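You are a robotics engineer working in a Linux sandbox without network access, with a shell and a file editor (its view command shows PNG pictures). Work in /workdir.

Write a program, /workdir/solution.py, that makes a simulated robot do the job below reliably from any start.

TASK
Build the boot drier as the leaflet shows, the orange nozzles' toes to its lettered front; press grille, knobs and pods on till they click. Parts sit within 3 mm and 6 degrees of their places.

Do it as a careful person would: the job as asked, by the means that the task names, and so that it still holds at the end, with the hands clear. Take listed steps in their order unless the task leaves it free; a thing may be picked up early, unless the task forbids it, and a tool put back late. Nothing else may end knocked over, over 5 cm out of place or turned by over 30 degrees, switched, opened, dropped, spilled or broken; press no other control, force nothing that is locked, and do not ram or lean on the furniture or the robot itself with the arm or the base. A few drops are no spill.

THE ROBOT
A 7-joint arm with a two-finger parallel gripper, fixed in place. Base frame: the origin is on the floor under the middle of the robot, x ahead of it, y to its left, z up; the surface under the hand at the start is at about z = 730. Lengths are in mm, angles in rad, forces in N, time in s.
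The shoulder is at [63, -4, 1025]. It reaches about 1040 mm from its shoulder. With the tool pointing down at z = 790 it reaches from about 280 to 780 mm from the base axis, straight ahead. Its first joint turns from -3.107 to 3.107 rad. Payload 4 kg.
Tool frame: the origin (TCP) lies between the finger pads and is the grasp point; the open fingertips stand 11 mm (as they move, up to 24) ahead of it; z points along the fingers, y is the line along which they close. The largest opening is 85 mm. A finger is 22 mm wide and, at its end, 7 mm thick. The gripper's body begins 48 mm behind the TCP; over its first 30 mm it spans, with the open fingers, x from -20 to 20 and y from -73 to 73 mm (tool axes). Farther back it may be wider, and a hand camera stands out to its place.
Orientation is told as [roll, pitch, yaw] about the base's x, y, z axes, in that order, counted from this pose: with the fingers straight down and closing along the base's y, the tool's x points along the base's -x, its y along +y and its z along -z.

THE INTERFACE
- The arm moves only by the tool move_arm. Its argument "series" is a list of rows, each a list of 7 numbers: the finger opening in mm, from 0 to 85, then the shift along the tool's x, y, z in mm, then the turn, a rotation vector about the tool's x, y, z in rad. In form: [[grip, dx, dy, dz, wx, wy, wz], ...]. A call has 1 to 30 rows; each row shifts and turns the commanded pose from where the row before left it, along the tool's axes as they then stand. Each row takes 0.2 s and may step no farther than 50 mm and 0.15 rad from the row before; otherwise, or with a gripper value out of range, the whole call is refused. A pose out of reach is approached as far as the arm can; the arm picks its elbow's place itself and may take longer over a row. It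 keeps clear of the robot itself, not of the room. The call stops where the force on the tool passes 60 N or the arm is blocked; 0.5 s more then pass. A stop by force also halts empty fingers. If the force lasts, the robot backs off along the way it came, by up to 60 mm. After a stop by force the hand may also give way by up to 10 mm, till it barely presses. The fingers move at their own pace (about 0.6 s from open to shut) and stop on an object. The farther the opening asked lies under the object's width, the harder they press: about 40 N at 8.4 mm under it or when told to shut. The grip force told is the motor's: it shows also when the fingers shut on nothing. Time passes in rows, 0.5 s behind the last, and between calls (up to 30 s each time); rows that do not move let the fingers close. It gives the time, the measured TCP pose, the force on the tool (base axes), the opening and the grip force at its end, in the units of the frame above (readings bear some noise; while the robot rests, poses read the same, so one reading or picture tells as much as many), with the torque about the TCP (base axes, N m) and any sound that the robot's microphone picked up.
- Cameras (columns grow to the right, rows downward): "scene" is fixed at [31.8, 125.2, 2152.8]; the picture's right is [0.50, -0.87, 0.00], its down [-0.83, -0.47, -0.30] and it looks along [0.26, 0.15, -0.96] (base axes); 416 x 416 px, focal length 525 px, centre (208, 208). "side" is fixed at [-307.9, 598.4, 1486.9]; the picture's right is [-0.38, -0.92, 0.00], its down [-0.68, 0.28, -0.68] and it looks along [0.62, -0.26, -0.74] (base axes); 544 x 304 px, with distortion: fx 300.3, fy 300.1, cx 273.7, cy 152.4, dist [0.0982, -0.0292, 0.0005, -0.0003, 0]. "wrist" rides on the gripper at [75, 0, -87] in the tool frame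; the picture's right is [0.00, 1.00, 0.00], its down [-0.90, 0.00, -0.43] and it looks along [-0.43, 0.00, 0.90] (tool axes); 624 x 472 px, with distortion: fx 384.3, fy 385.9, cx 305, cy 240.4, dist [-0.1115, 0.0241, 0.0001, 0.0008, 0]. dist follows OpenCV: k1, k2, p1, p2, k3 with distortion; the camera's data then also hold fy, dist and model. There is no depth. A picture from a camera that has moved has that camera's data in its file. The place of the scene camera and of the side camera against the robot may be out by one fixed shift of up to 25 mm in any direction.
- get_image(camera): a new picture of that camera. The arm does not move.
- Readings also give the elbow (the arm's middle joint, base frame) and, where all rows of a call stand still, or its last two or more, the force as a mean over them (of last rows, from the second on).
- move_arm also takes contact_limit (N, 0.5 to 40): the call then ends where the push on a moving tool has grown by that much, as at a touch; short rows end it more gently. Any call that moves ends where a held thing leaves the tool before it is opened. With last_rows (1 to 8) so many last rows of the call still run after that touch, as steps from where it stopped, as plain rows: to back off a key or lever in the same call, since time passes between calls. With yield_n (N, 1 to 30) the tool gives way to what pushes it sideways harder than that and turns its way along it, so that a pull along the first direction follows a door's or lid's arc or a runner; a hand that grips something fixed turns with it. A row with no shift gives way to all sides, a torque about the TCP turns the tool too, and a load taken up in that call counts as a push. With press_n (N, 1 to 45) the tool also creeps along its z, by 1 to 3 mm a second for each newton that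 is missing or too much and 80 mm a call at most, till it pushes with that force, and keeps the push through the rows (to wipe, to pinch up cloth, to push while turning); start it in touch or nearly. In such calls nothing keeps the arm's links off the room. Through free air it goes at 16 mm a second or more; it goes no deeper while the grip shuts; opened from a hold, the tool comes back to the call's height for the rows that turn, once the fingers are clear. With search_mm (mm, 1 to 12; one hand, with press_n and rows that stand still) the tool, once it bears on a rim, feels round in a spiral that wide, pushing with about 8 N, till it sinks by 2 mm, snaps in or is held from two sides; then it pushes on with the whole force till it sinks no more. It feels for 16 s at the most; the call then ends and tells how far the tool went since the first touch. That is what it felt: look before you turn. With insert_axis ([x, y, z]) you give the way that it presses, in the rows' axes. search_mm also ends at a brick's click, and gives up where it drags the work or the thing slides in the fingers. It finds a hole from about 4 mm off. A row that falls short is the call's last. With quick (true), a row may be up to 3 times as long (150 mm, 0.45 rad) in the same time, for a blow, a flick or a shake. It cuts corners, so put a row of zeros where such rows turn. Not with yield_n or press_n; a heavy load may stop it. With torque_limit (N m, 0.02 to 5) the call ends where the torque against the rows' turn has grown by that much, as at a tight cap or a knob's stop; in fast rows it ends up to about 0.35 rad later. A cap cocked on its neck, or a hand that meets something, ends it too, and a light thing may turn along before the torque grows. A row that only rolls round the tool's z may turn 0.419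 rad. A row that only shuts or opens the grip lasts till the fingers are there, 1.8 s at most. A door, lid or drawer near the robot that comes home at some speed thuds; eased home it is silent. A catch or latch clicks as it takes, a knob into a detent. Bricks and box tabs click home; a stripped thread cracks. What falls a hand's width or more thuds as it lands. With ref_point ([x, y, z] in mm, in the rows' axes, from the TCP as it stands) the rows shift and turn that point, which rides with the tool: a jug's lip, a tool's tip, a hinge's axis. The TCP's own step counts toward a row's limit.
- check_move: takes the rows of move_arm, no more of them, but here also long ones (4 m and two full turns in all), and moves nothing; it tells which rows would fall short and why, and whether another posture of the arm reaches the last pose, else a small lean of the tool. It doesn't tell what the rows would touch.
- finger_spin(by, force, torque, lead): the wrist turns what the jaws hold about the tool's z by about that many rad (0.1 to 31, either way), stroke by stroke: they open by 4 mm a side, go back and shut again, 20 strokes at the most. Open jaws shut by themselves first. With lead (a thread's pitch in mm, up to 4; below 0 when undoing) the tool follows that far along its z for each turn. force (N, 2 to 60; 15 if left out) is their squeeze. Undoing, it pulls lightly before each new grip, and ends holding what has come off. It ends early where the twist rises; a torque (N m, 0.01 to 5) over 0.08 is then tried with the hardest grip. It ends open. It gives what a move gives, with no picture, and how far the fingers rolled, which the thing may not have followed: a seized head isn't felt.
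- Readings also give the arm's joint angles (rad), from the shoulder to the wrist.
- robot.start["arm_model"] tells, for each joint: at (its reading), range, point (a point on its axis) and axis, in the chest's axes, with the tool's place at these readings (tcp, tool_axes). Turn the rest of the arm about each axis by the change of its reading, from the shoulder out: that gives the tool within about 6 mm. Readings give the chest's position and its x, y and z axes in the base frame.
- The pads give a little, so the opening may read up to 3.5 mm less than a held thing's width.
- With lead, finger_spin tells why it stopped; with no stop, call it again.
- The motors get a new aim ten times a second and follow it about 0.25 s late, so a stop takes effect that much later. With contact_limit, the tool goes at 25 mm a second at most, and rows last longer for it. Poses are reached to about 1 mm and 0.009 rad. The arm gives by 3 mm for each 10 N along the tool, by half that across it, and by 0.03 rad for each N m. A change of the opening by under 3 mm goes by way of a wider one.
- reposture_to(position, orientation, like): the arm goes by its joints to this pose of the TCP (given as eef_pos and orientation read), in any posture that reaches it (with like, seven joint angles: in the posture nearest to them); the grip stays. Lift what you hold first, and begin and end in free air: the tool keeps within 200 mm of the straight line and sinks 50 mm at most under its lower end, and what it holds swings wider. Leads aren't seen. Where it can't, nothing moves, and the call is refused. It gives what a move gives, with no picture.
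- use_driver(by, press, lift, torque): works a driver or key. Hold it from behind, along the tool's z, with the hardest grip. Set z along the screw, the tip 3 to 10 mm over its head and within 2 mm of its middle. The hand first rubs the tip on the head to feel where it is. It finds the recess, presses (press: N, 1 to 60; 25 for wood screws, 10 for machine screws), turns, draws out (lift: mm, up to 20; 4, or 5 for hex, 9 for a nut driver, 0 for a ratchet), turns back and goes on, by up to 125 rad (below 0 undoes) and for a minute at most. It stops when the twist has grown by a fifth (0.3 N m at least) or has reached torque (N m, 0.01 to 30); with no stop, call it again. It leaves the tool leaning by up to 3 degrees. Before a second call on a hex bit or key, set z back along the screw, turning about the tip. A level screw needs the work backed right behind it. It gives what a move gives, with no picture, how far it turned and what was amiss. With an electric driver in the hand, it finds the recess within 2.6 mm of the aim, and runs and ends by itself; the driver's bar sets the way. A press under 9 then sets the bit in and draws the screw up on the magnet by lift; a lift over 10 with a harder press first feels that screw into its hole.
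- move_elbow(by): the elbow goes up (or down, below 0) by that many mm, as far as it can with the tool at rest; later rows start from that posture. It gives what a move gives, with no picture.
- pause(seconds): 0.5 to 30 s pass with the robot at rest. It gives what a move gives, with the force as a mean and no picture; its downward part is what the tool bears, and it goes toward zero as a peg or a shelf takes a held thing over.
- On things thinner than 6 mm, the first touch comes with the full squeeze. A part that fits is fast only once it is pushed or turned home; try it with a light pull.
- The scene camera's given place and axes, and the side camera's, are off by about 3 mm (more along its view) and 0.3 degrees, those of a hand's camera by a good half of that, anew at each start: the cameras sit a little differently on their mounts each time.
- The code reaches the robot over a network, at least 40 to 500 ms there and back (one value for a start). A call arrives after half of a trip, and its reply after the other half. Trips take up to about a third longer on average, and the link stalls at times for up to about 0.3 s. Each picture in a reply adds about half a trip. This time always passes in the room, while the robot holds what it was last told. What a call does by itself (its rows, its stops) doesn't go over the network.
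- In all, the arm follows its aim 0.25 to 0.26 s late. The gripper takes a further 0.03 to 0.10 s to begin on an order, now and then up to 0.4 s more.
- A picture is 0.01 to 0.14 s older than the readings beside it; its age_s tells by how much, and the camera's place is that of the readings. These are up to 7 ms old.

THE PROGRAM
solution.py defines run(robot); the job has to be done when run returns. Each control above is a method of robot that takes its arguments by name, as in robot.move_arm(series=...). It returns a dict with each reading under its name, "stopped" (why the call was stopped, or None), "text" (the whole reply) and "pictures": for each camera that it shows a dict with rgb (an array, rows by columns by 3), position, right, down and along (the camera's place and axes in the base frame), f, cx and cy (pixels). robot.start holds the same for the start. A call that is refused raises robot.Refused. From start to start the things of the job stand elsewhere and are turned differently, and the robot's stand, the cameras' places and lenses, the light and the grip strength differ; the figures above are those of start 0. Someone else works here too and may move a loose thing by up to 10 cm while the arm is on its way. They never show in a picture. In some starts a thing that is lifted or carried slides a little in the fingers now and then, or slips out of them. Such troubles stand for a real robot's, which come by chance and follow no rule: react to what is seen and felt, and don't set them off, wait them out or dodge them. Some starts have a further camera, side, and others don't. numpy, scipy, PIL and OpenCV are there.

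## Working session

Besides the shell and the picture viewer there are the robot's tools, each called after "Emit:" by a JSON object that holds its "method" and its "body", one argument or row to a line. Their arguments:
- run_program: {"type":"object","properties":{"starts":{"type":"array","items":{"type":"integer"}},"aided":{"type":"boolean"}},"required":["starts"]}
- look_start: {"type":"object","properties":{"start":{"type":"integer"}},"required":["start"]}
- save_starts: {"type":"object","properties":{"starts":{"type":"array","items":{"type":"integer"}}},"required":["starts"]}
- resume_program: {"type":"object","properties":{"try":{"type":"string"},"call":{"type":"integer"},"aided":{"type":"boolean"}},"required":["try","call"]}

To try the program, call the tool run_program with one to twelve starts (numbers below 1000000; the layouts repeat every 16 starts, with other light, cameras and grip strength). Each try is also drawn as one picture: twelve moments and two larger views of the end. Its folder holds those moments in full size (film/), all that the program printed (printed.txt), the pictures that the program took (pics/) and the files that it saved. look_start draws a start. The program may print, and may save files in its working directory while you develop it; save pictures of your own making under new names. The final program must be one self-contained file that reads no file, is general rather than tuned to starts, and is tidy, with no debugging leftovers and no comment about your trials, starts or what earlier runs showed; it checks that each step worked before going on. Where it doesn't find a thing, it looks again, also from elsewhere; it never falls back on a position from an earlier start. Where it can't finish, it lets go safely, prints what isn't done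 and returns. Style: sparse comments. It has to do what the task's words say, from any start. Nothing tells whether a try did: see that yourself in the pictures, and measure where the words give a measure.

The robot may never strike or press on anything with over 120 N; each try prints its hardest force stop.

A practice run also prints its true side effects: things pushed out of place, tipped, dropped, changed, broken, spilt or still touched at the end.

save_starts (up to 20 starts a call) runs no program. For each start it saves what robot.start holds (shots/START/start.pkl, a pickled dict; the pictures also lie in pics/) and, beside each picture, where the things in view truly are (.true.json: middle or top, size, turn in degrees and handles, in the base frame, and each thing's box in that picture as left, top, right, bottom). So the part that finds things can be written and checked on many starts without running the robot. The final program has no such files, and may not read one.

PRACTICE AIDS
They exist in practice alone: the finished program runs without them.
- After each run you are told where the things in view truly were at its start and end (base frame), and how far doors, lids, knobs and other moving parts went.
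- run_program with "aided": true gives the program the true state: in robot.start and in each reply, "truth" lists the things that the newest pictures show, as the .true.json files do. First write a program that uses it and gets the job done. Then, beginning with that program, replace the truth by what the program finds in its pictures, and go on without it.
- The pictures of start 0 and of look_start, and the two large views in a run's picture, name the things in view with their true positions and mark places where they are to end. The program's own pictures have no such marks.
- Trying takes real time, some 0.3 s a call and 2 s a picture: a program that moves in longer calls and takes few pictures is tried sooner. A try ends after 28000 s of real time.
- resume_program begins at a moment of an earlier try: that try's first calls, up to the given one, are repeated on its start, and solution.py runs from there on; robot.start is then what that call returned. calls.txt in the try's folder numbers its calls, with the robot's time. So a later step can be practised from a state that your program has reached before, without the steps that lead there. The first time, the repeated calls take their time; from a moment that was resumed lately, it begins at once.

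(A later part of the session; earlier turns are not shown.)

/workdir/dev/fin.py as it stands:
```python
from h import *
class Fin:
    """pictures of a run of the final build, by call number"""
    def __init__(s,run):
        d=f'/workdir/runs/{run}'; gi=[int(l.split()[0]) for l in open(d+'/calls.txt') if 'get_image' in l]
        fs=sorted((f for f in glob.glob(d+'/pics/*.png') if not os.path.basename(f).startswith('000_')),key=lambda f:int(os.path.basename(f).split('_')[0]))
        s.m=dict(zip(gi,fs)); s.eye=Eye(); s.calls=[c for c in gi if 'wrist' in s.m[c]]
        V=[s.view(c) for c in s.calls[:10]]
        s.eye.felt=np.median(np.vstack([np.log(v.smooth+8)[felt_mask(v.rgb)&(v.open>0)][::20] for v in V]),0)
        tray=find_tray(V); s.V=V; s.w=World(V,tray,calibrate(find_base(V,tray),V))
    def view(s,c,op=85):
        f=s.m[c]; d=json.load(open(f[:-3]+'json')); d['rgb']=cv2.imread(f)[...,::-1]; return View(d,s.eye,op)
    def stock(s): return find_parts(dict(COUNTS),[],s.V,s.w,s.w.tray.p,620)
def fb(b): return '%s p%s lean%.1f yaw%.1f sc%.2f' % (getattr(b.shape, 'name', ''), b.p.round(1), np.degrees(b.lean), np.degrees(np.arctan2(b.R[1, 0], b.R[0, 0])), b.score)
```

Emit:
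{"method": "run_program", "body": {
  "starts": [116,117,118,119,120,121,122,123,124,125,126,127]
}}

```text
start 116: the program ran to its end; ended at 871 s after 579 calls; force stops 0; side effects: none; picture: runs/050_start116/film.png
truly, at the start (base frame, mm): black riser pipe middle [334.0, 672.0, 789.0], turned -45.0 degrees; drip cup middle [230.0, 450.0, 750.0], turned -144.0 degrees; black riser pipe middle [235.0, 771.0, 789.0], turned -45.0 degrees; drip cup middle [53.0, 583.0, 750.0], turned -45.0 degrees; grey extension pipe middle [284.0, 721.0, 779.0], turned -45.0 degrees; boot nozzle middle [138.0, 678.0, 775.0], turned -45.0 degrees; cone nozzle middle [226.0, 657.0, 783.0], turned -45.0 degrees; black riser pipe middle [531.0, 148.0, 789.0], turned 138.0 degrees; drip cup middle [444.0, 263.0, 750.0], turned 41.0 degrees; black riser pipe middle [558.0, 224.0, 789.0], turned 161.0 degrees; drip cup middle [559.0, 73.0, 750.0], turned 77.0 degrees; grey extension pipe middle [670.0, 202.0, 779.0], turned -64.0 degrees; boot nozzle middle [685.0, 131.0, 775.0], turned -45.0 degrees; cone nozzle middle [622.0, 260.0, 783.0], turned 162.0 degrees; air filter middle [337.0, 379.0, 751.0], turned 22.0 degrees; scent pod middle [168.0, 419.0, 758.0], turned -162.0 degrees
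truly, at the end (base frame, mm): black riser pipe middle [547.0, 441.0, 844.0], turned 32.0 degrees; drip cup middle [547.0, 441.0, 831.0], turned 23.0 degrees; black riser pipe middle [527.0, 329.0, 844.0], turned -7.0 degrees; drip cup middle [528.0, 329.0, 831.0], turned 83.0 degrees; grey extension pipe middle [447.0, 540.0, 909.0], turned -175.0 degrees; boot nozzle middle [538.0, 432.0, 960.0], turned -45.0 degrees; cone nozzle middle [528.0, 329.0, 913.0], turned 76.0 degrees; black riser pipe middle [336.0, 519.0, 844.0], turned -12.0 degrees; drip cup middle [447.0, 540.0, 831.0], turned 79.0 degrees; black riser pipe middle [447.0, 540.0, 844.0], turned 154.0 degrees; drip cup middle [337.0, 519.0, 831.0], turned -51.0 degrees; grey extension pipe middle [547.0, 441.0, 909.0], turned 168.0 degrees; boot nozzle middle [439.0, 532.0, 960.0], turned -45.0 degrees; cone nozzle middle [336.0, 520.0, 913.0], turned 35.0 degrees; air filter middle [464.0, 456.0, 806.0], turned 120.0 degrees; scent pod middle [399.0, 598.0, 813.0], turned -162.0 degrees
front left riser: it is on, but some other part has been moved
The boot drier is built.

start 117: the program ran to its end; ended at 1129 s after 654 calls; force stops 0; side effects: none; picture: runs/050_start117/film.png
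truly, at the start (base frame, mm): black riser pipe middle [542.0, 184.0, 789.0], turned 167.0 degrees; drip cup middle [254.0, 164.0, 750.0], turned 143.0 degrees; black riser pipe middle [561.0, 329.0, 789.0], turned -90.0 degrees; drip cup middle [269.0, 23.0, 750.0], turned -62.0 degrees; grey extension pipe middle [561.0, 259.0, 779.0], turned -90.0 degrees; boot nozzle middle [427.0, 332.0, 775.0], turned -90.0 degrees; cone nozzle middle [474.0, 255.0, 783.0], turned -90.0 degrees; black riser pipe middle [575.0, -415.0, 789.0], turned -76.0 degrees; drip cup middle [373.0, -531.0, 738.0], turned 150.0 degrees; black riser pipe middle [549.0, -522.0, 777.0], turned -68.0 degrees; drip cup middle [335.0, -224.0, 750.0], turned -104.0 degrees; grey extension pipe middle [344.0, -365.0, 779.0], turned -126.0 degrees; boot nozzle middle [468.0, -448.0, 775.0], turned 163.0 degrees; cone nozzle middle [474.0, -365.0, 783.0], turned -90.0 degrees; air filter middle [360.0, 76.0, 751.0], turned 89.0 degrees; scent pod middle [450.0, 193.0, 758.0], turned 103.0 degrees
truly, at the end (base frame, mm): black riser pipe middle [548.0, 15.0, 844.0], turned -36.0 degrees; drip cup middle [456.0, 80.0, 831.0], turned 34.0 degrees; black riser pipe middle [455.0, 80.0, 844.0], turned 50.0 degrees; drip cup middle [548.0, -125.0, 831.0], turned 51.0 degrees; grey extension pipe middle [547.0, 15.0, 909.0], turned 83.0 degrees; boot nozzle middle [535.0, 16.0, 960.0], turned -91.0 degrees; cone nozzle middle [455.0, 79.0, 913.0], turned 46.0 degrees; black riser pipe middle [548.0, -125.0, 844.0], turned 171.0 degrees; drip cup middle [455.0, -190.0, 831.0], turned -38.0 degrees; black riser pipe middle [455.0, -190.0, 844.0], turned 90.0 degrees; drip cup middle [548.0, 16.0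, 831.0], turned 83.0 degrees; grey extension pipe middle [548.0, -124.0, 909.0], turned 136.0 degrees; boot nozzle middle [535.0, -124.0, 960.0], turned -90.0 degrees; cone nozzle middle [455.0, -190.0, 913.0], turned 107.0 degrees; air filter middle [501.0, -55.0, 806.0], turned 149.0 degrees; scent pod middle [555.0, 90.0, 813.0], turned -172.0 degrees
left pod: it slipped out of the fingers
The boot drier is built.

start 118: the program ran to its end; ended at 1058 s after 572 calls; force stops 0; side effects: none; picture: runs/050_start118/film.png
truly, at the start (base frame, mm): black riser pipe middle [334.0, 601.0, 789.0], turned -45.0 degrees; drip cup middle [188.0, 412.0, 750.0], turned -158.0 degrees; black riser pipe middle [235.0, 700.0, 789.0], turned -45.0 degrees; drip cup middle [53.0, 513.0, 750.0], turned -45.0 degrees; grey extension pipe middle [266.0, 527.0, 779.0], turned 37.0 degrees; boot nozzle middle [138.0, 607.0, 775.0], turned -45.0 degrees; cone nozzle middle [226.0, 586.0, 783.0], turned -45.0 degrees; black riser pipe middle [757.0, 137.0, 789.0], turned -21.0 degrees; drip cup middle [337.0, 212.0, 750.0], turned -164.0 degrees; black riser pipe middle [503.0, 100.0, 789.0], turned -57.0 degrees; drip cup middle [561.0, 62.0, 750.0], turned 140.0 degrees; grey extension pipe middle [846.0, 107.0, 767.0], turned -6.0 degrees; boot nozzle middle [747.0, 27.0, 763.0], turned -124.0 degrees; cone nozzle middle [689.0, 111.0, 783.0], turned -94.0 degrees; air filter middle [231.0, 477.0, 751.0], turned 83.0 degrees; scent pod middle [252.0, 360.0, 758.0], turned 50.0 degrees
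truly, at the end (base frame, mm): black riser pipe middle [448.0, 469.0, 844.0], turned 157.0 degrees; drip cup middle [546.0, 371.0, 831.0], turned -2.0 degrees; black riser pipe middle [527.0, 258.0, 844.0], turned 23.0 degrees; drip cup middle [528.0, 258.0, 831.0], turned 83.0 degrees; grey extension pipe middle [448.0, 468.0, 909.0], turned 164.0 degrees; boot nozzle middle [439.0, 460.0, 960.0], turned -45.0 degrees; cone nozzle middle [337.0, 449.0, 913.0], turned 112.0 degrees; black riser pipe middle [336.0, 449.0, 844.0], turned -179.0 degrees; drip cup middle [448.0, 469.0, 831.0], turned -156.0 degrees; black riser pipe middle [547.0, 370.0, 844.0], turned -18.0 degrees; drip cup middle [337.0, 449.0, 831.0], turned 13.0 degrees; grey extension pipe middle [546.0, 370.0, 909.0], turned 144.0 degrees; boot nozzle middle [538.0, 362.0, 960.0], turned -45.0 degrees; cone nozzle middle [528.0, 258.0, 913.0], turned 64.0 degrees; air filter middle [463.0, 385.0, 806.0], turned 68.0 degrees; scent pod middle [400.0, 527.0, 813.0], turned -33.0 degrees
The boot drier is built.

start 119: the program ran to its end; ended at 1558 s after 761 calls; force stops 0; side effects: none; picture: runs/050_start119/film.png
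truly, at the start (base frame, mm): black riser pipe middle [204.0, 443.0, 789.0], turned 120.0 degrees; drip cup middle [264.0, 368.0, 750.0], turned -140.0 degrees; black riser pipe middle [301.0, 650.0, 789.0], turned 34.0 degrees; drip cup middle [53.0, 583.0, 750.0], turned -45.0 degrees; grey extension pipe middle [284.0, 721.0, 779.0], turned -45.0 degrees; boot nozzle middle [138.0, 678.0, 775.0], turned -45.0 degrees; cone nozzle middle [226.0, 657.0, 783.0], turned -45.0 degrees; black riser pipe middle [472.0, 158.0, 789.0], turned -128.0 degrees; drip cup middle [357.0, 285.0, 750.0], turned 11.0 degrees; black riser pipe middle [826.0, 154.0, 777.0], turned -42.0 degrees; drip cup middle [570.0, 154.0, 750.0], turned -51.0 degrees; grey extension pipe middle [851.0, 317.0, 749.0], turned -45.0 degrees; boot nozzle middle [740.0, 80.0, 763.0], turned -89.0 degrees; cone nozzle middle [646.0, 219.0, 783.0], turned 120.0 degrees; air filter middle [199.0, 523.0, 751.0], turned 138.0 degrees; scent pod middle [275.0, 607.0, 758.0], turned -45.0 degrees
truly, at the end (base frame, mm): black riser pipe middle [546.0, 441.0, 844.0], turned -38.0 degrees; drip cup middle [546.0, 441.0, 831.0], turned 78.0 degrees; black riser pipe middle [448.0, 539.0, 844.0], turned -140.0 degrees; drip cup middle [527.0, 330.0, 831.0], turned -97.0 degrees; grey extension pipe middle [448.0, 539.0, 909.0], turned -88.0 degrees; boot nozzle middle [439.0, 530.0, 960.0], turned -45.0 degrees; cone nozzle middle [527.0, 329.0, 913.0], turned 67.0 degrees; black riser pipe middle [336.0, 519.0, 844.0], turned 90.0 degrees; drip cup middle [448.0, 539.0, 831.0], turned 4.0 degrees; black riser pipe middle [527.0, 329.0, 844.0], turned 55.0 degrees; drip cup middle [336.0, 520.0,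 831.0], turned 166.0 degrees; grey extension pipe middle [546.0, 441.0, 909.0], turned -159.0 degrees; boot nozzle middle [537.0, 433.0, 960.0], turned -45.0 degrees; cone nozzle middle [337.0, 520.0, 913.0], turned -37.0 degrees; air filter middle [463.0, 457.0, 806.0], turned -177.0 degrees; scent pod middle [605.0, 392.0, 813.0], turned 23.0 degrees
rear left cup: it slipped out of the fingers
left extension: the extension is not where it was
The boot drier is built.

start 120: the program ran to its end; ended at 1367 s after 721 calls; force stops 0; side effects: none; picture: runs/050_start120/film.png
truly, at the start (base frame, mm): black riser pipe middle [298.0, 636.0, 789.0], turned -45.0 degrees; drip cup middle [103.0, 400.0, 750.0], turned 114.0 degrees; black riser pipe middle [199.0, 735.0, 789.0], turned -45.0 degrees; drip cup middle [18.0, 548.0, 750.0], turned -45.0 degrees; grey extension pipe middle [252.0, 565.0, 779.0], turned -35.0 degrees; boot nozzle middle [103.0, 642.0, 775.0], turned -45.0 degrees; cone nozzle middle [190.0, 622.0, 783.0], turned -45.0 degrees; black riser pipe middle [590.0, 247.0, 789.0], turned 122.0 degrees; drip cup middle [334.0, 195.0, 750.0], turned -135.0 degrees; black riser pipe middle [785.0, 115.0, 777.0], turned 101.0 degrees; drip cup middle [524.0, 52.0, 750.0], turned 90.0 degrees; grey extension pipe middle [833.0, 262.0, 748.0], turned 142.0 degrees; boot nozzle middle [650.0, 96.0, 775.0], turned -45.0 degrees; cone nozzle middle [629.0, 183.0, 783.0], turned -45.0 degrees; air filter middle [196.0, 456.0, 751.0], turned 140.0 degrees; scent pod middle [311.0, 352.0, 758.0], turned -114.0 degrees
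truly, at the end (base frame, mm): black riser pipe middle [511.0, 406.0, 844.0], turned 142.0 degrees; drip cup middle [512.0, 406.0, 831.0], turned -58.0 degrees; black riser pipe middle [301.0, 485.0, 844.0], turned -174.0 degrees; drip cup middle [491.0, 293.0, 831.0], turned 82.0 degrees; grey extension pipe middle [412.0, 504.0, 909.0], turned 122.0 degrees; boot nozzle middle [503.0, 397.0, 960.0], turned -45.0 degrees; cone nozzle middle [491.0, 293.0, 913.0], turned 68.0 degrees; black riser pipe middle [412.0, 504.0, 844.0], turned -7.0 degrees; drip cup middle [411.0, 503.0, 831.0], turned 45.0 degrees; black riser pipe middle [491.0, 293.0, 844.0], turned -146.0 degrees; drip cup middle [301.0, 485.0, 831.0], turned -39.0 degrees; grey extension pipe middle [511.0, 406.0, 909.0], turned -79.0 degrees; boot nozzle middle [403.0, 495.0, 960.0], turned -45.0 degrees; cone nozzle middle [301.0, 485.0, 913.0], turned 173.0 degrees; air filter middle [429.0, 420.0, 806.0], turned -167.0 degrees; scent pod middle [364.0, 562.0, 813.0], turned 141.0 degrees
rear left cup: it slipped out of the fingers
right extension: it slipped out of the fingers
The boot drier is built.

start 121: the program ran to its end; ended at 846 s after 544 calls; force stops 0; side effects: none; picture: runs/050_start121/film.png
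truly, at the start (base frame, mm): black riser pipe middle [168.0, 482.0, 789.0], turned 41.0 degrees; drip cup middle [226.0, 627.0, 750.0], turned 146.0 degrees; black riser pipe middle [164.0, 771.0, 789.0], turned -45.0 degrees; drip cup middle [-18.0, 583.0, 750.0], turned -45.0 degrees; grey extension pipe middle [214.0, 721.0, 779.0], turned -45.0 degrees; boot nozzle middle [68.0, 678.0, 775.0], turned -45.0 degrees; cone nozzle middle [155.0, 657.0, 783.0], turned -45.0 degrees; black riser pipe middle [726.0, 268.0, 789.0], turned -100.0 degrees; drip cup middle [248.0, 322.0, 750.0], turned 69.0 degrees; black riser pipe middle [513.0, 66.0, 789.0], turned 123.0 degrees; drip cup middle [742.0, 138.0, 738.0], turned -9.0 degrees; grey extension pipe middle [690.0, 351.0, 767.0], turned -6.0 degrees; boot nozzle middle [614.0, 131.0, 775.0], turned -45.0 degrees; cone nozzle middle [592.0, 227.0, 783.0], turned 166.0 degrees; air filter middle [140.0, 549.0, 751.0], turned -45.0 degrees; scent pod middle [214.0, 418.0, 758.0], turned -42.0 degrees
truly, at the end (base frame, mm): black riser pipe middle [377.0, 539.0, 844.0], turned -101.0 degrees; drip cup middle [476.0, 440.0, 831.0], turned -26.0 degrees; black riser pipe middle [265.0, 519.0, 844.0], turned -158.0 degrees; drip cup middle [265.0, 520.0, 831.0], turned 128.0 degrees; grey extension pipe middle [476.0, 441.0, 909.0], turned 38.0 degrees; boot nozzle middle [467.0, 433.0, 960.0], turned -45.0 degrees; cone nozzle middle [456.0, 329.0, 913.0], turned 68.0 degrees; black riser pipe middle [476.0, 441.0, 844.0], turned -3.0 degrees; drip cup middle [377.0, 540.0, 831.0], turned -119.0 degrees; black riser pipe middle [456.0, 329.0, 844.0], turned -35.0 degrees; drip cup middle [456.0, 330.0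, 831.0], turned 149.0 degrees; grey extension pipe middle [377.0, 539.0, 909.0], turned -111.0 degrees; boot nozzle middle [369.0, 530.0, 960.0], turned -45.0 degrees; cone nozzle middle [266.0, 519.0, 913.0], turned 8.0 degrees; air filter middle [393.0, 457.0, 806.0], turned 30.0 degrees; scent pod middle [329.0, 598.0, 813.0], turned -132.0 degrees
The boot drier is built.

start 122: the program ran to its end; ended at 1406 s after 694 calls; force stops 0; side effects: none; picture: runs/050_start122/film.png
truly, at the start (base frame, mm): black riser pipe middle [333.0, 261.0, 789.0], turned 178.0 degrees; drip cup middle [330.0, 121.0, 750.0], turned -60.0 degrees; black riser pipe middle [611.0, 479.0, 789.0], turned -90.0 degrees; drip cup middle [350.0, 475.0, 750.0], turned -90.0 degrees; grey extension pipe middle [611.0, 409.0, 779.0], turned -90.0 degrees; boot nozzle middle [477.0, 482.0, 775.0], turned -90.0 degrees; cone nozzle middle [524.0, 405.0, 783.0], turned -90.0 degrees; black riser pipe middle [731.0, -168.0, 748.0], turned 86.0 degrees; drip cup middle [388.0, -376.0, 738.0], turned 99.0 degrees; black riser pipe middle [408.0, -155.0, 789.0], turned 14.0 degrees; drip cup middle [315.0, -77.0, 750.0], turned -81.0 degrees; grey extension pipe middle [472.0, -436.0, 749.0], turned 174.0 degrees; boot nozzle middle [489.0, -279.0, 775.0], turned 83.0 degrees; cone nozzle middle [524.0, -215.0, 783.0], turned -90.0 degrees; air filter middle [544.0, 339.0, 751.0], turned 166.0 degrees; scent pod middle [411.0, 254.0, 758.0], turned -35.0 degrees
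truly, at the end (base frame, mm): black riser pipe middle [598.0, 165.0, 844.0], turned 44.0 degrees; drip cup middle [598.0, 164.0, 831.0], turned 157.0 degrees; black riser pipe middle [505.0, 230.0, 844.0], turned 157.0 degrees; drip cup middle [505.0, 229.0, 831.0], turned 82.0 degrees; grey extension pipe middle [598.0, 165.0, 909.0], turned 75.0 degrees; boot nozzle middle [586.0, 26.0, 960.0], turned -90.0 degrees; cone nozzle middle [505.0, -40.0, 913.0], turned 22.0 degrees; black riser pipe middle [505.0, -39.0, 844.0], turned 26.0 degrees; drip cup middle [506.0, -39.0, 831.0], turned -89.0 degrees; black riser pipe middle [598.0, 26.0, 844.0], turned -154.0 degrees; drip cup middle [597.0, 26.0, 831.0], turned 45.0 degrees; grey extension pipe middle [598.0, 26.0, 909.0], turned 110.0 degrees; boot nozzle middle [587.0, 165.0, 960.0], turned -90.0 degrees; cone nozzle middle [505.0, 229.0, 913.0], turned 128.0 degrees; air filter middle [551.0, 95.0, 806.0], turned 173.0 degrees; scent pod middle [605.0, 240.0, 813.0], turned -124.0 degrees
The boot drier is built.

start 123: the program ran to its end; ended at 1129 s after 613 calls; force stops 0; side effects: none; picture: runs/050_start123/film.png
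truly, at the start (base frame, mm): black riser pipe middle [474.0, 360.0, 789.0], turned 85.0 degrees; drip cup middle [350.0, 27.0, 750.0], turned -159.0 degrees; black riser pipe middle [611.0, 499.0, 789.0], turned -90.0 degrees; drip cup middle [350.0, 495.0, 750.0], turned -90.0 degrees; grey extension pipe middle [611.0, 429.0, 779.0], turned -90.0 degrees; boot nozzle middle [477.0, 502.0, 775.0], turned -90.0 degrees; cone nozzle middle [524.0, 425.0, 783.0], turned -90.0 degrees; black riser pipe middle [604.0, -362.0, 777.0], turned 12.0 degrees; drip cup middle [609.0, -240.0, 750.0], turned -17.0 degrees; black riser pipe middle [469.0, -363.0, 777.0], turned -21.0 degrees; drip cup middle [378.0, -211.0, 750.0], turned -22.0 degrees; grey extension pipe middle [665.0, -363.0, 767.0], turned 165.0 degrees; boot nozzle middle [477.0, -271.0, 775.0], turned -90.0 degrees; cone nozzle middle [524.0, -195.0, 783.0], turned -90.0 degrees; air filter middle [352.0, 250.0, 751.0], turned 27.0 degrees; scent pod middle [556.0, 335.0, 758.0], turned 25.0 degrees
truly, at the end (base frame, mm): black riser pipe middle [598.0, 185.0, 844.0], turned -109.0 degrees; drip cup middle [598.0, 185.0, 831.0], turned 74.0 degrees; black riser pipe middle [598.0, 46.0, 844.0], turned -23.0 degrees; drip cup middle [505.0, -20.0, 831.0], turned 38.0 degrees; grey extension pipe middle [598.0, 185.0, 909.0], turned 75.0 degrees; boot nozzle middle [587.0, 186.0, 960.0], turned -91.0 degrees; cone nozzle middle [505.0, -19.0, 913.0], turned 23.0 degrees; black riser pipe middle [505.0, 250.0, 844.0], turned -100.0 degrees; drip cup middle [598.0, 47.0, 831.0], turned -159.0 degrees; black riser pipe middle [505.0, -19.0, 844.0], turned -179.0 degrees; drip cup middle [506.0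, 250.0, 831.0], turned -105.0 degrees; grey extension pipe middle [599.0, 46.0, 909.0], turned 50.0 degrees; boot nozzle middle [587.0, 46.0, 960.0], turned -90.0 degrees; cone nozzle middle [506.0, 250.0, 913.0], turned 127.0 degrees; air filter middle [550.0, 116.0, 806.0], turned 43.0 degrees; scent pod middle [605.0, 260.0, 813.0], turned -125.0 degrees
left boot: it slipped out of the fingers
The boot drier is built.

start 124: the program ran to its end; ended at 1067 s after 556 calls; force stops 0; side effects: none; picture: runs/050_start124/film.png
truly, at the start (base frame, mm): black riser pipe middle [633.0, 335.0, 789.0], turned 146.0 degrees; drip cup middle [353.0, 39.0, 750.0], turned 3.0 degrees; black riser pipe middle [611.0, 479.0, 789.0], turned -90.0 degrees; drip cup middle [378.0, 253.0, 750.0], turned 93.0 degrees; grey extension pipe middle [611.0, 409.0, 779.0], turned -90.0 degrees; boot nozzle middle [477.0, 482.0, 775.0], turned -90.0 degrees; cone nozzle middle [524.0, 405.0, 783.0], turned -90.0 degrees; black riser pipe middle [628.0, -157.0, 789.0], turned -165.0 degrees; drip cup middle [305.0, -189.0, 750.0], turned -114.0 degrees; black riser pipe middle [584.0, -256.0, 789.0], turned 88.0 degrees; drip cup middle [493.0, -288.0, 750.0], turned -80.0 degrees; grey extension pipe middle [341.0, -35.0, 779.0], turned -59.0 degrees; boot nozzle middle [465.0, -386.0, 763.0], turned -62.0 degrees; cone nozzle middle [524.0, -215.0, 783.0], turned -90.0 degrees; air filter middle [416.0, 329.0, 751.0], turned 135.0 degrees; scent pod middle [348.0, 114.0, 758.0], turned -176.0 degrees
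truly, at the end (base frame, mm): black riser pipe middle [597.0, 165.0, 844.0], turned -94.0 degrees; drip cup middle [597.0, 164.0, 831.0], turned -139.0 degrees; black riser pipe middle [505.0, -39.0, 844.0], turned -67.0 degrees; drip cup middle [599.0, 26.0, 831.0], turned 56.0 degrees; grey extension pipe middle [598.0, 26.0, 909.0], turned 83.0 degrees; boot nozzle middle [584.0, 165.0, 960.0], turned -90.0 degrees; cone nozzle middle [505.0, 231.0, 913.0], turned 52.0 degrees; black riser pipe middle [598.0, 26.0, 844.0], turned 37.0 degrees; drip cup middle [506.0, 230.0, 831.0], turned -152.0 degrees; black riser pipe middle [505.0, 230.0, 844.0], turned -54.0 degrees; drip cup middle [505.0, -39.0, 831.0], turned 93.0 degrees; grey extension pipe middle [597.0, 165.0, 909.0], turned 151.0 degrees; boot nozzle middle [585.0, 26.0, 960.0], turned -90.0 degrees; cone nozzle middle [505.0, -39.0, 913.0], turned 82.0 degrees; air filter middle [550.0, 96.0, 806.0], turned -142.0 degrees; scent pod middle [605.0, 240.0, 813.0], turned 34.0 degrees
The boot drier is built.

start 125: the program ran to its end; ended at 922 s after 601 calls; force stops 0; side effects: none; picture: runs/050_start125/film.png
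truly, at the start (base frame, mm): black riser pipe middle [310.0, 613.0, 789.0], turned 60.0 degrees; drip cup middle [180.0, 427.0, 750.0], turned -141.0 degrees; black riser pipe middle [199.0, 735.0, 789.0], turned -45.0 degrees; drip cup middle [18.0, 548.0, 750.0], turned -45.0 degrees; grey extension pipe middle [257.0, 407.0, 779.0], turned -140.0 degrees; boot nozzle middle [103.0, 642.0, 775.0], turned -45.0 degrees; cone nozzle middle [190.0, 622.0, 783.0], turned -45.0 degrees; black riser pipe middle [467.0, 65.0, 789.0], turned 131.0 degrees; drip cup middle [550.0, 216.0, 750.0], turned -154.0 degrees; black riser pipe middle [820.0, 235.0, 777.0], turned -28.0 degrees; drip cup middle [544.0, 38.0, 750.0], turned 81.0 degrees; grey extension pipe middle [646.0, 93.0, 779.0], turned -38.0 degrees; boot nozzle middle [732.0, 153.0, 775.0], turned 144.0 degrees; cone nozzle middle [688.0, 214.0, 783.0], turned 33.0 degrees; air filter middle [219.0, 524.0, 751.0], turned -163.0 degrees; scent pod middle [275.0, 576.0, 758.0], turned 124.0 degrees
truly, at the end (base frame, mm): black riser pipe middle [413.0, 504.0, 844.0], turned -113.0 degrees; drip cup middle [511.0, 405.0, 831.0], turned 62.0 degrees; black riser pipe middle [301.0, 485.0, 844.0], turned -172.0 degrees; drip cup middle [492.0, 294.0, 831.0], turned 82.0 degrees; grey extension pipe middle [413.0, 504.0, 909.0], turned -43.0 degrees; boot nozzle middle [405.0, 496.0, 960.0], turned -45.0 degrees; cone nozzle middle [301.0, 485.0, 913.0], turned 112.0 degrees; black riser pipe middle [511.0, 405.0, 844.0], turned 4.0 degrees; drip cup middle [413.0, 503.0, 831.0], turned 168.0 degrees; black riser pipe middle [491.0, 294.0, 844.0], turned 70.0 degrees; drip cup middle [300.0, 485.0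, 831.0], turned -46.0 degrees; grey extension pipe middle [511.0, 405.0, 909.0], turned -136.0 degrees; boot nozzle middle [503.0, 397.0, 960.0], turned -45.0 degrees; cone nozzle middle [491.0, 293.0, 913.0], turned -140.0 degrees; air filter middle [428.0, 421.0, 806.0], turned -103.0 degrees; scent pod middle [364.0, 562.0, 813.0], turned -138.0 degrees
The boot drier is built.

start 126: the program ran to its end; ended at 969 s after 553 calls; force stops 0; side effects: none; picture: runs/050_start126/film.png
truly, at the start (base frame, mm): black riser pipe middle [611.0, 239.0, 789.0], turned -90.0 degrees; drip cup middle [340.0, 50.0, 750.0], turned -1.0 degrees; black riser pipe middle [611.0, 379.0, 789.0], turned -90.0 degrees; drip cup middle [325.0, 127.0, 750.0], turned 94.0 degrees; grey extension pipe middle [611.0, 309.0, 779.0], turned -90.0 degrees; boot nozzle middle [477.0, 382.0, 775.0], turned -90.0 degrees; cone nozzle middle [524.0, 305.0, 783.0], turned -90.0 degrees; black riser pipe middle [422.0, -31.0, 789.0], turned -109.0 degrees; drip cup middle [382.0, -166.0, 750.0], turned 28.0 degrees; black riser pipe middle [394.0, -482.0, 777.0], turned -167.0 degrees; drip cup middle [309.0, -476.0, 738.0], turned -90.0 degrees; grey extension pipe middle [464.0, -314.0, 779.0], turned 116.0 degrees; boot nozzle middle [573.0, -469.0, 763.0], turned 106.0 degrees; cone nozzle middle [547.0, -322.0, 783.0], turned 63.0 degrees; air filter middle [425.0, 171.0, 751.0], turned 77.0 degrees; scent pod middle [542.0, 252.0, 758.0], turned -163.0 degrees
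truly, at the end (base frame, mm): black riser pipe middle [598.0, -74.0, 844.0], turned 83.0 degrees; drip cup middle [598.0, 65.0, 831.0], turned -174.0 degrees; black riser pipe middle [506.0, 130.0, 844.0], turned 67.0 degrees; drip cup middle [506.0, 130.0, 831.0], turned -4.0 degrees; grey extension pipe middle [599.0, 65.0, 909.0], turned 53.0 degrees; boot nozzle middle [587.0, 65.0, 960.0], turned -90.0 degrees; cone nozzle middle [506.0, 130.0, 913.0], turned 67.0 degrees; black riser pipe middle [598.0, 65.0, 844.0], turned 152.0 degrees; drip cup middle [597.0, -74.0, 831.0], turned -99.0 degrees; black riser pipe middle [505.0, -140.0, 844.0], turned 34.0 degrees; drip cup middle [506.0, -140.0, 831.0], turned 112.0 degrees; grey extension pipe middle [598.0, -74.0, 909.0], turned 18.0 degrees; boot nozzle middle [587.0, -74.0, 960.0], turned -90.0 degrees; cone nozzle middle [505.0, -139.0, 913.0], turned -109.0 degrees; air filter middle [550.0, -4.0, 806.0], turned 175.0 degrees; scent pod middle [605.0, 140.0, 813.0], turned -51.0 degrees
The boot drier is built.

start 127: the program ran to its end; ended at 1451 s after 741 calls; force stops 0; side effects: none; picture: runs/050_start127/film.png
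truly, at the start (base frame, mm): black riser pipe middle [585.0, 319.0, 789.0], turned -134.0 degrees; drip cup middle [304.0, 57.0, 750.0], turned 136.0 degrees; black riser pipe middle [561.0, 479.0, 789.0], turned -90.0 degrees; drip cup middle [300.0, 475.0, 750.0], turned -90.0 degrees; grey extension pipe middle [561.0, 409.0, 779.0], turned -90.0 degrees; boot nozzle middle [427.0, 482.0, 775.0], turned -90.0 degrees; cone nozzle middle [477.0, 307.0, 783.0], turned 89.0 degrees; black riser pipe middle [691.0, -252.0, 748.0], turned 93.0 degrees; drip cup middle [278.0, -101.0, 750.0], turned -119.0 degrees; black riser pipe middle [529.0, -370.0, 777.0], turned 97.0 degrees; drip cup middle [328.0, -300.0, 750.0], turned 96.0 degrees; grey extension pipe middle [645.0, -171.0, 767.0], turned -86.0 degrees; boot nozzle middle [450.0, -371.0, 763.0], turned 168.0 degrees; cone nozzle middle [474.0, -215.0, 783.0], turned -90.0 degrees; air filter middle [285.0, 210.0, 751.0], turned -22.0 degrees; scent pod middle [352.0, 313.0, 758.0], turned 91.0 degrees
truly, at the end (base frame, mm): black riser pipe middle [548.0, 165.0, 844.0], turned -10.0 degrees; drip cup middle [548.0, 164.0, 831.0], turned 8.0 degrees; black riser pipe middle [547.0, 25.0, 844.0], turned 68.0 degrees; drip cup middle [455.0, 230.0, 831.0], turned 82.0 degrees; grey extension pipe middle [548.0, 25.0, 909.0], turned 68.0 degrees; boot nozzle middle [536.0, 164.0, 960.0], turned -90.0 degrees; cone nozzle middle [455.0, 229.0, 913.0], turned -80.0 degrees; black riser pipe middle [455.0, -40.0, 844.0], turned 143.0 degrees; drip cup middle [548.0, 25.0, 831.0], turned 23.0 degrees; black riser pipe middle [455.0, 230.0, 844.0], turned -43.0 degrees; drip cup middle [456.0, -40.0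, 831.0], turned -106.0 degrees; grey extension pipe middle [548.0, 164.0, 909.0], turned 138.0 degrees; boot nozzle middle [536.0, 26.0, 960.0], turned -90.0 degrees; cone nozzle middle [455.0, -39.0, 913.0], turned 107.0 degrees; air filter middle [499.0, 95.0, 806.0], turned 16.0 degrees; scent pod middle [555.0, 240.0, 813.0], turned -59.0 degrees
left boot: the boot is not where it was
The boot drier is built.
```

```bash
cd /workdir; cd dev && cat endcheck.py | head -60; python endcheck.py $(cd ../runs; ls -d 050_*)
```

```text
from fin import *
from multiprocessing import Pool
def one(run):
    F=Fin(run); w=F.w; steps=leaflet_steps(); V=[F.view(c) for c in F.calls[-10:]]
    for s in steps: w.placed[s]=s.body(w)
    w.move_base(settle_base(w.base,V,w,(),(5,3,2)))
    out,ims=[],[]
    for s in steps[:2]+steps[3:6]:
        p=find_on_post(s,V,w); seat=s.body(w); d=p.p-seat.p
        out.append('%s xy%.1f z%+.1f sc%.2f'%(s.label,norm(d[:2]),d[2],p.score))
        v=max(V,key=lambda v:outline(v,seat,[b for k,b in w.placed.items() if k is not s and k.kind is not FILTER]+[w.base])[3])
        ims.append(label(drawb(v,[seat],110,10),run[-2:] if not ims else ''))
    return run+' '+' | '.join(out),ims
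if __name__=='__main__':
    R=Pool(4).map(one,sys.argv[1:])
    for t,_ in R: print(t)
    sheet([i for _,ims in R for i in ims],15)
050_start116 blue knob xy0.4 z-0.7 sc0.87 | red knob xy0.1 z-0.5 sc1.00 | left pod xy0.2 z-0.7 sc0.89 | right pod xy0.2 z-0.6 sc0.83 | grille xy0.1 z+0.6 sc0.89
050_start117 blue knob xy0.2 z-1.4 sc0.88 | red knob xy0.4 z-0.3 sc0.54 | left pod xy0.8 z-1.2 sc1.00 | right pod xy0.1 z-0.8 sc1.00 | grille xy0.1 z+0.2 sc0.62
050_start118 blue knob xy0.2 z-1.0 sc0.79 | red knob xy0.4 z-0.8 sc1.00 | left pod xy0.3 z-1.2 sc1.00 | right pod xy0.7 z-1.0 sc1.00 | grille xy0.2 z+0.1 sc0.83
050_start119 blue knob xy0.1 z-0.8 sc0.65 | red knob xy0.1 z-0.5 sc1.00 | left pod xy0.3 z-0.9 sc0.83 | right pod xy0.1 z-0.9 sc0.83 | grille xy0.2 z+0.2 sc0.89
050_start120 blue knob xy0.8 z-0.9 sc0.77 | red knob xy0.4 z-0.8 sc1.00 | left pod xy0.8 z-0.2 sc1.00 | right pod xy0.5 z-1.0 sc0.98 | grille xy0.4 z+0.4 sc0.86
050_start121 blue knob xy0.4 z-0.9 sc0.74 | red knob xy0.2 z-0.7 sc0.97 | left pod xy0.1 z-0.4 sc1.00 | right pod xy0.7 z-1.0 sc1.00 | grille xy0.3 z+1.1 sc0.82
050_start122 blue knob xy0.2 z-0.4 sc0.62 | red knob xy0.3 z-0.6 sc0.98 | left pod xy0.2 z-0.6 sc1.00 | right pod xy0.4 z-0.6 sc1.00 | grille xy0.2 z+0.9 sc0.78
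050_start123 blue knob xy0.4 z-0.5 sc0.67 | red knob xy0.5 z-0.8 sc1.00 | left pod xy0.7 z-1.2 sc1.00 | right pod xy0.1 z-0.7 sc1.00 | grille xy0.8 z+0.1 sc0.71
050_start124 blue knob xy0.6 z-0.3 sc0.60 | red knob xy0.6 z-0.6 sc0.98 | left pod xy0.6 z-1.2 sc1.00 | right pod xy0.5 z-0.7 sc1.00 | grille xy0.4 z+0.3 sc0.73
050_start125 blue knob xy0.4 z-1.0 sc0.76 | red knob xy0.2 z-1.1 sc1.00 | left pod xy0.5 z-0.7 sc1.00 | right pod xy0.5 z-1.1 sc1.00 | grille xy0.2 z-0.1 sc0.90
050_start126 blue knob xy0.2 z-0.4 sc0.76 | red knob xy0.4 z-0.2 sc0.78 | left pod xy0.7 z-1.0 sc1.00 | right pod xy0.2 z-0.4 sc1.00 | grille xy0.8 z+0.7 sc0.84
050_start127 blue knob xy0.1 z-0.7 sc0.67 | red knob xy0.2 z-0.8 sc0.99 | left pod xy0.1 z-1.0 sc1.00 | right pod xy0.4 z-0.9 sc1.00 | grille xy0.6 z+0.8 sc0.62
```

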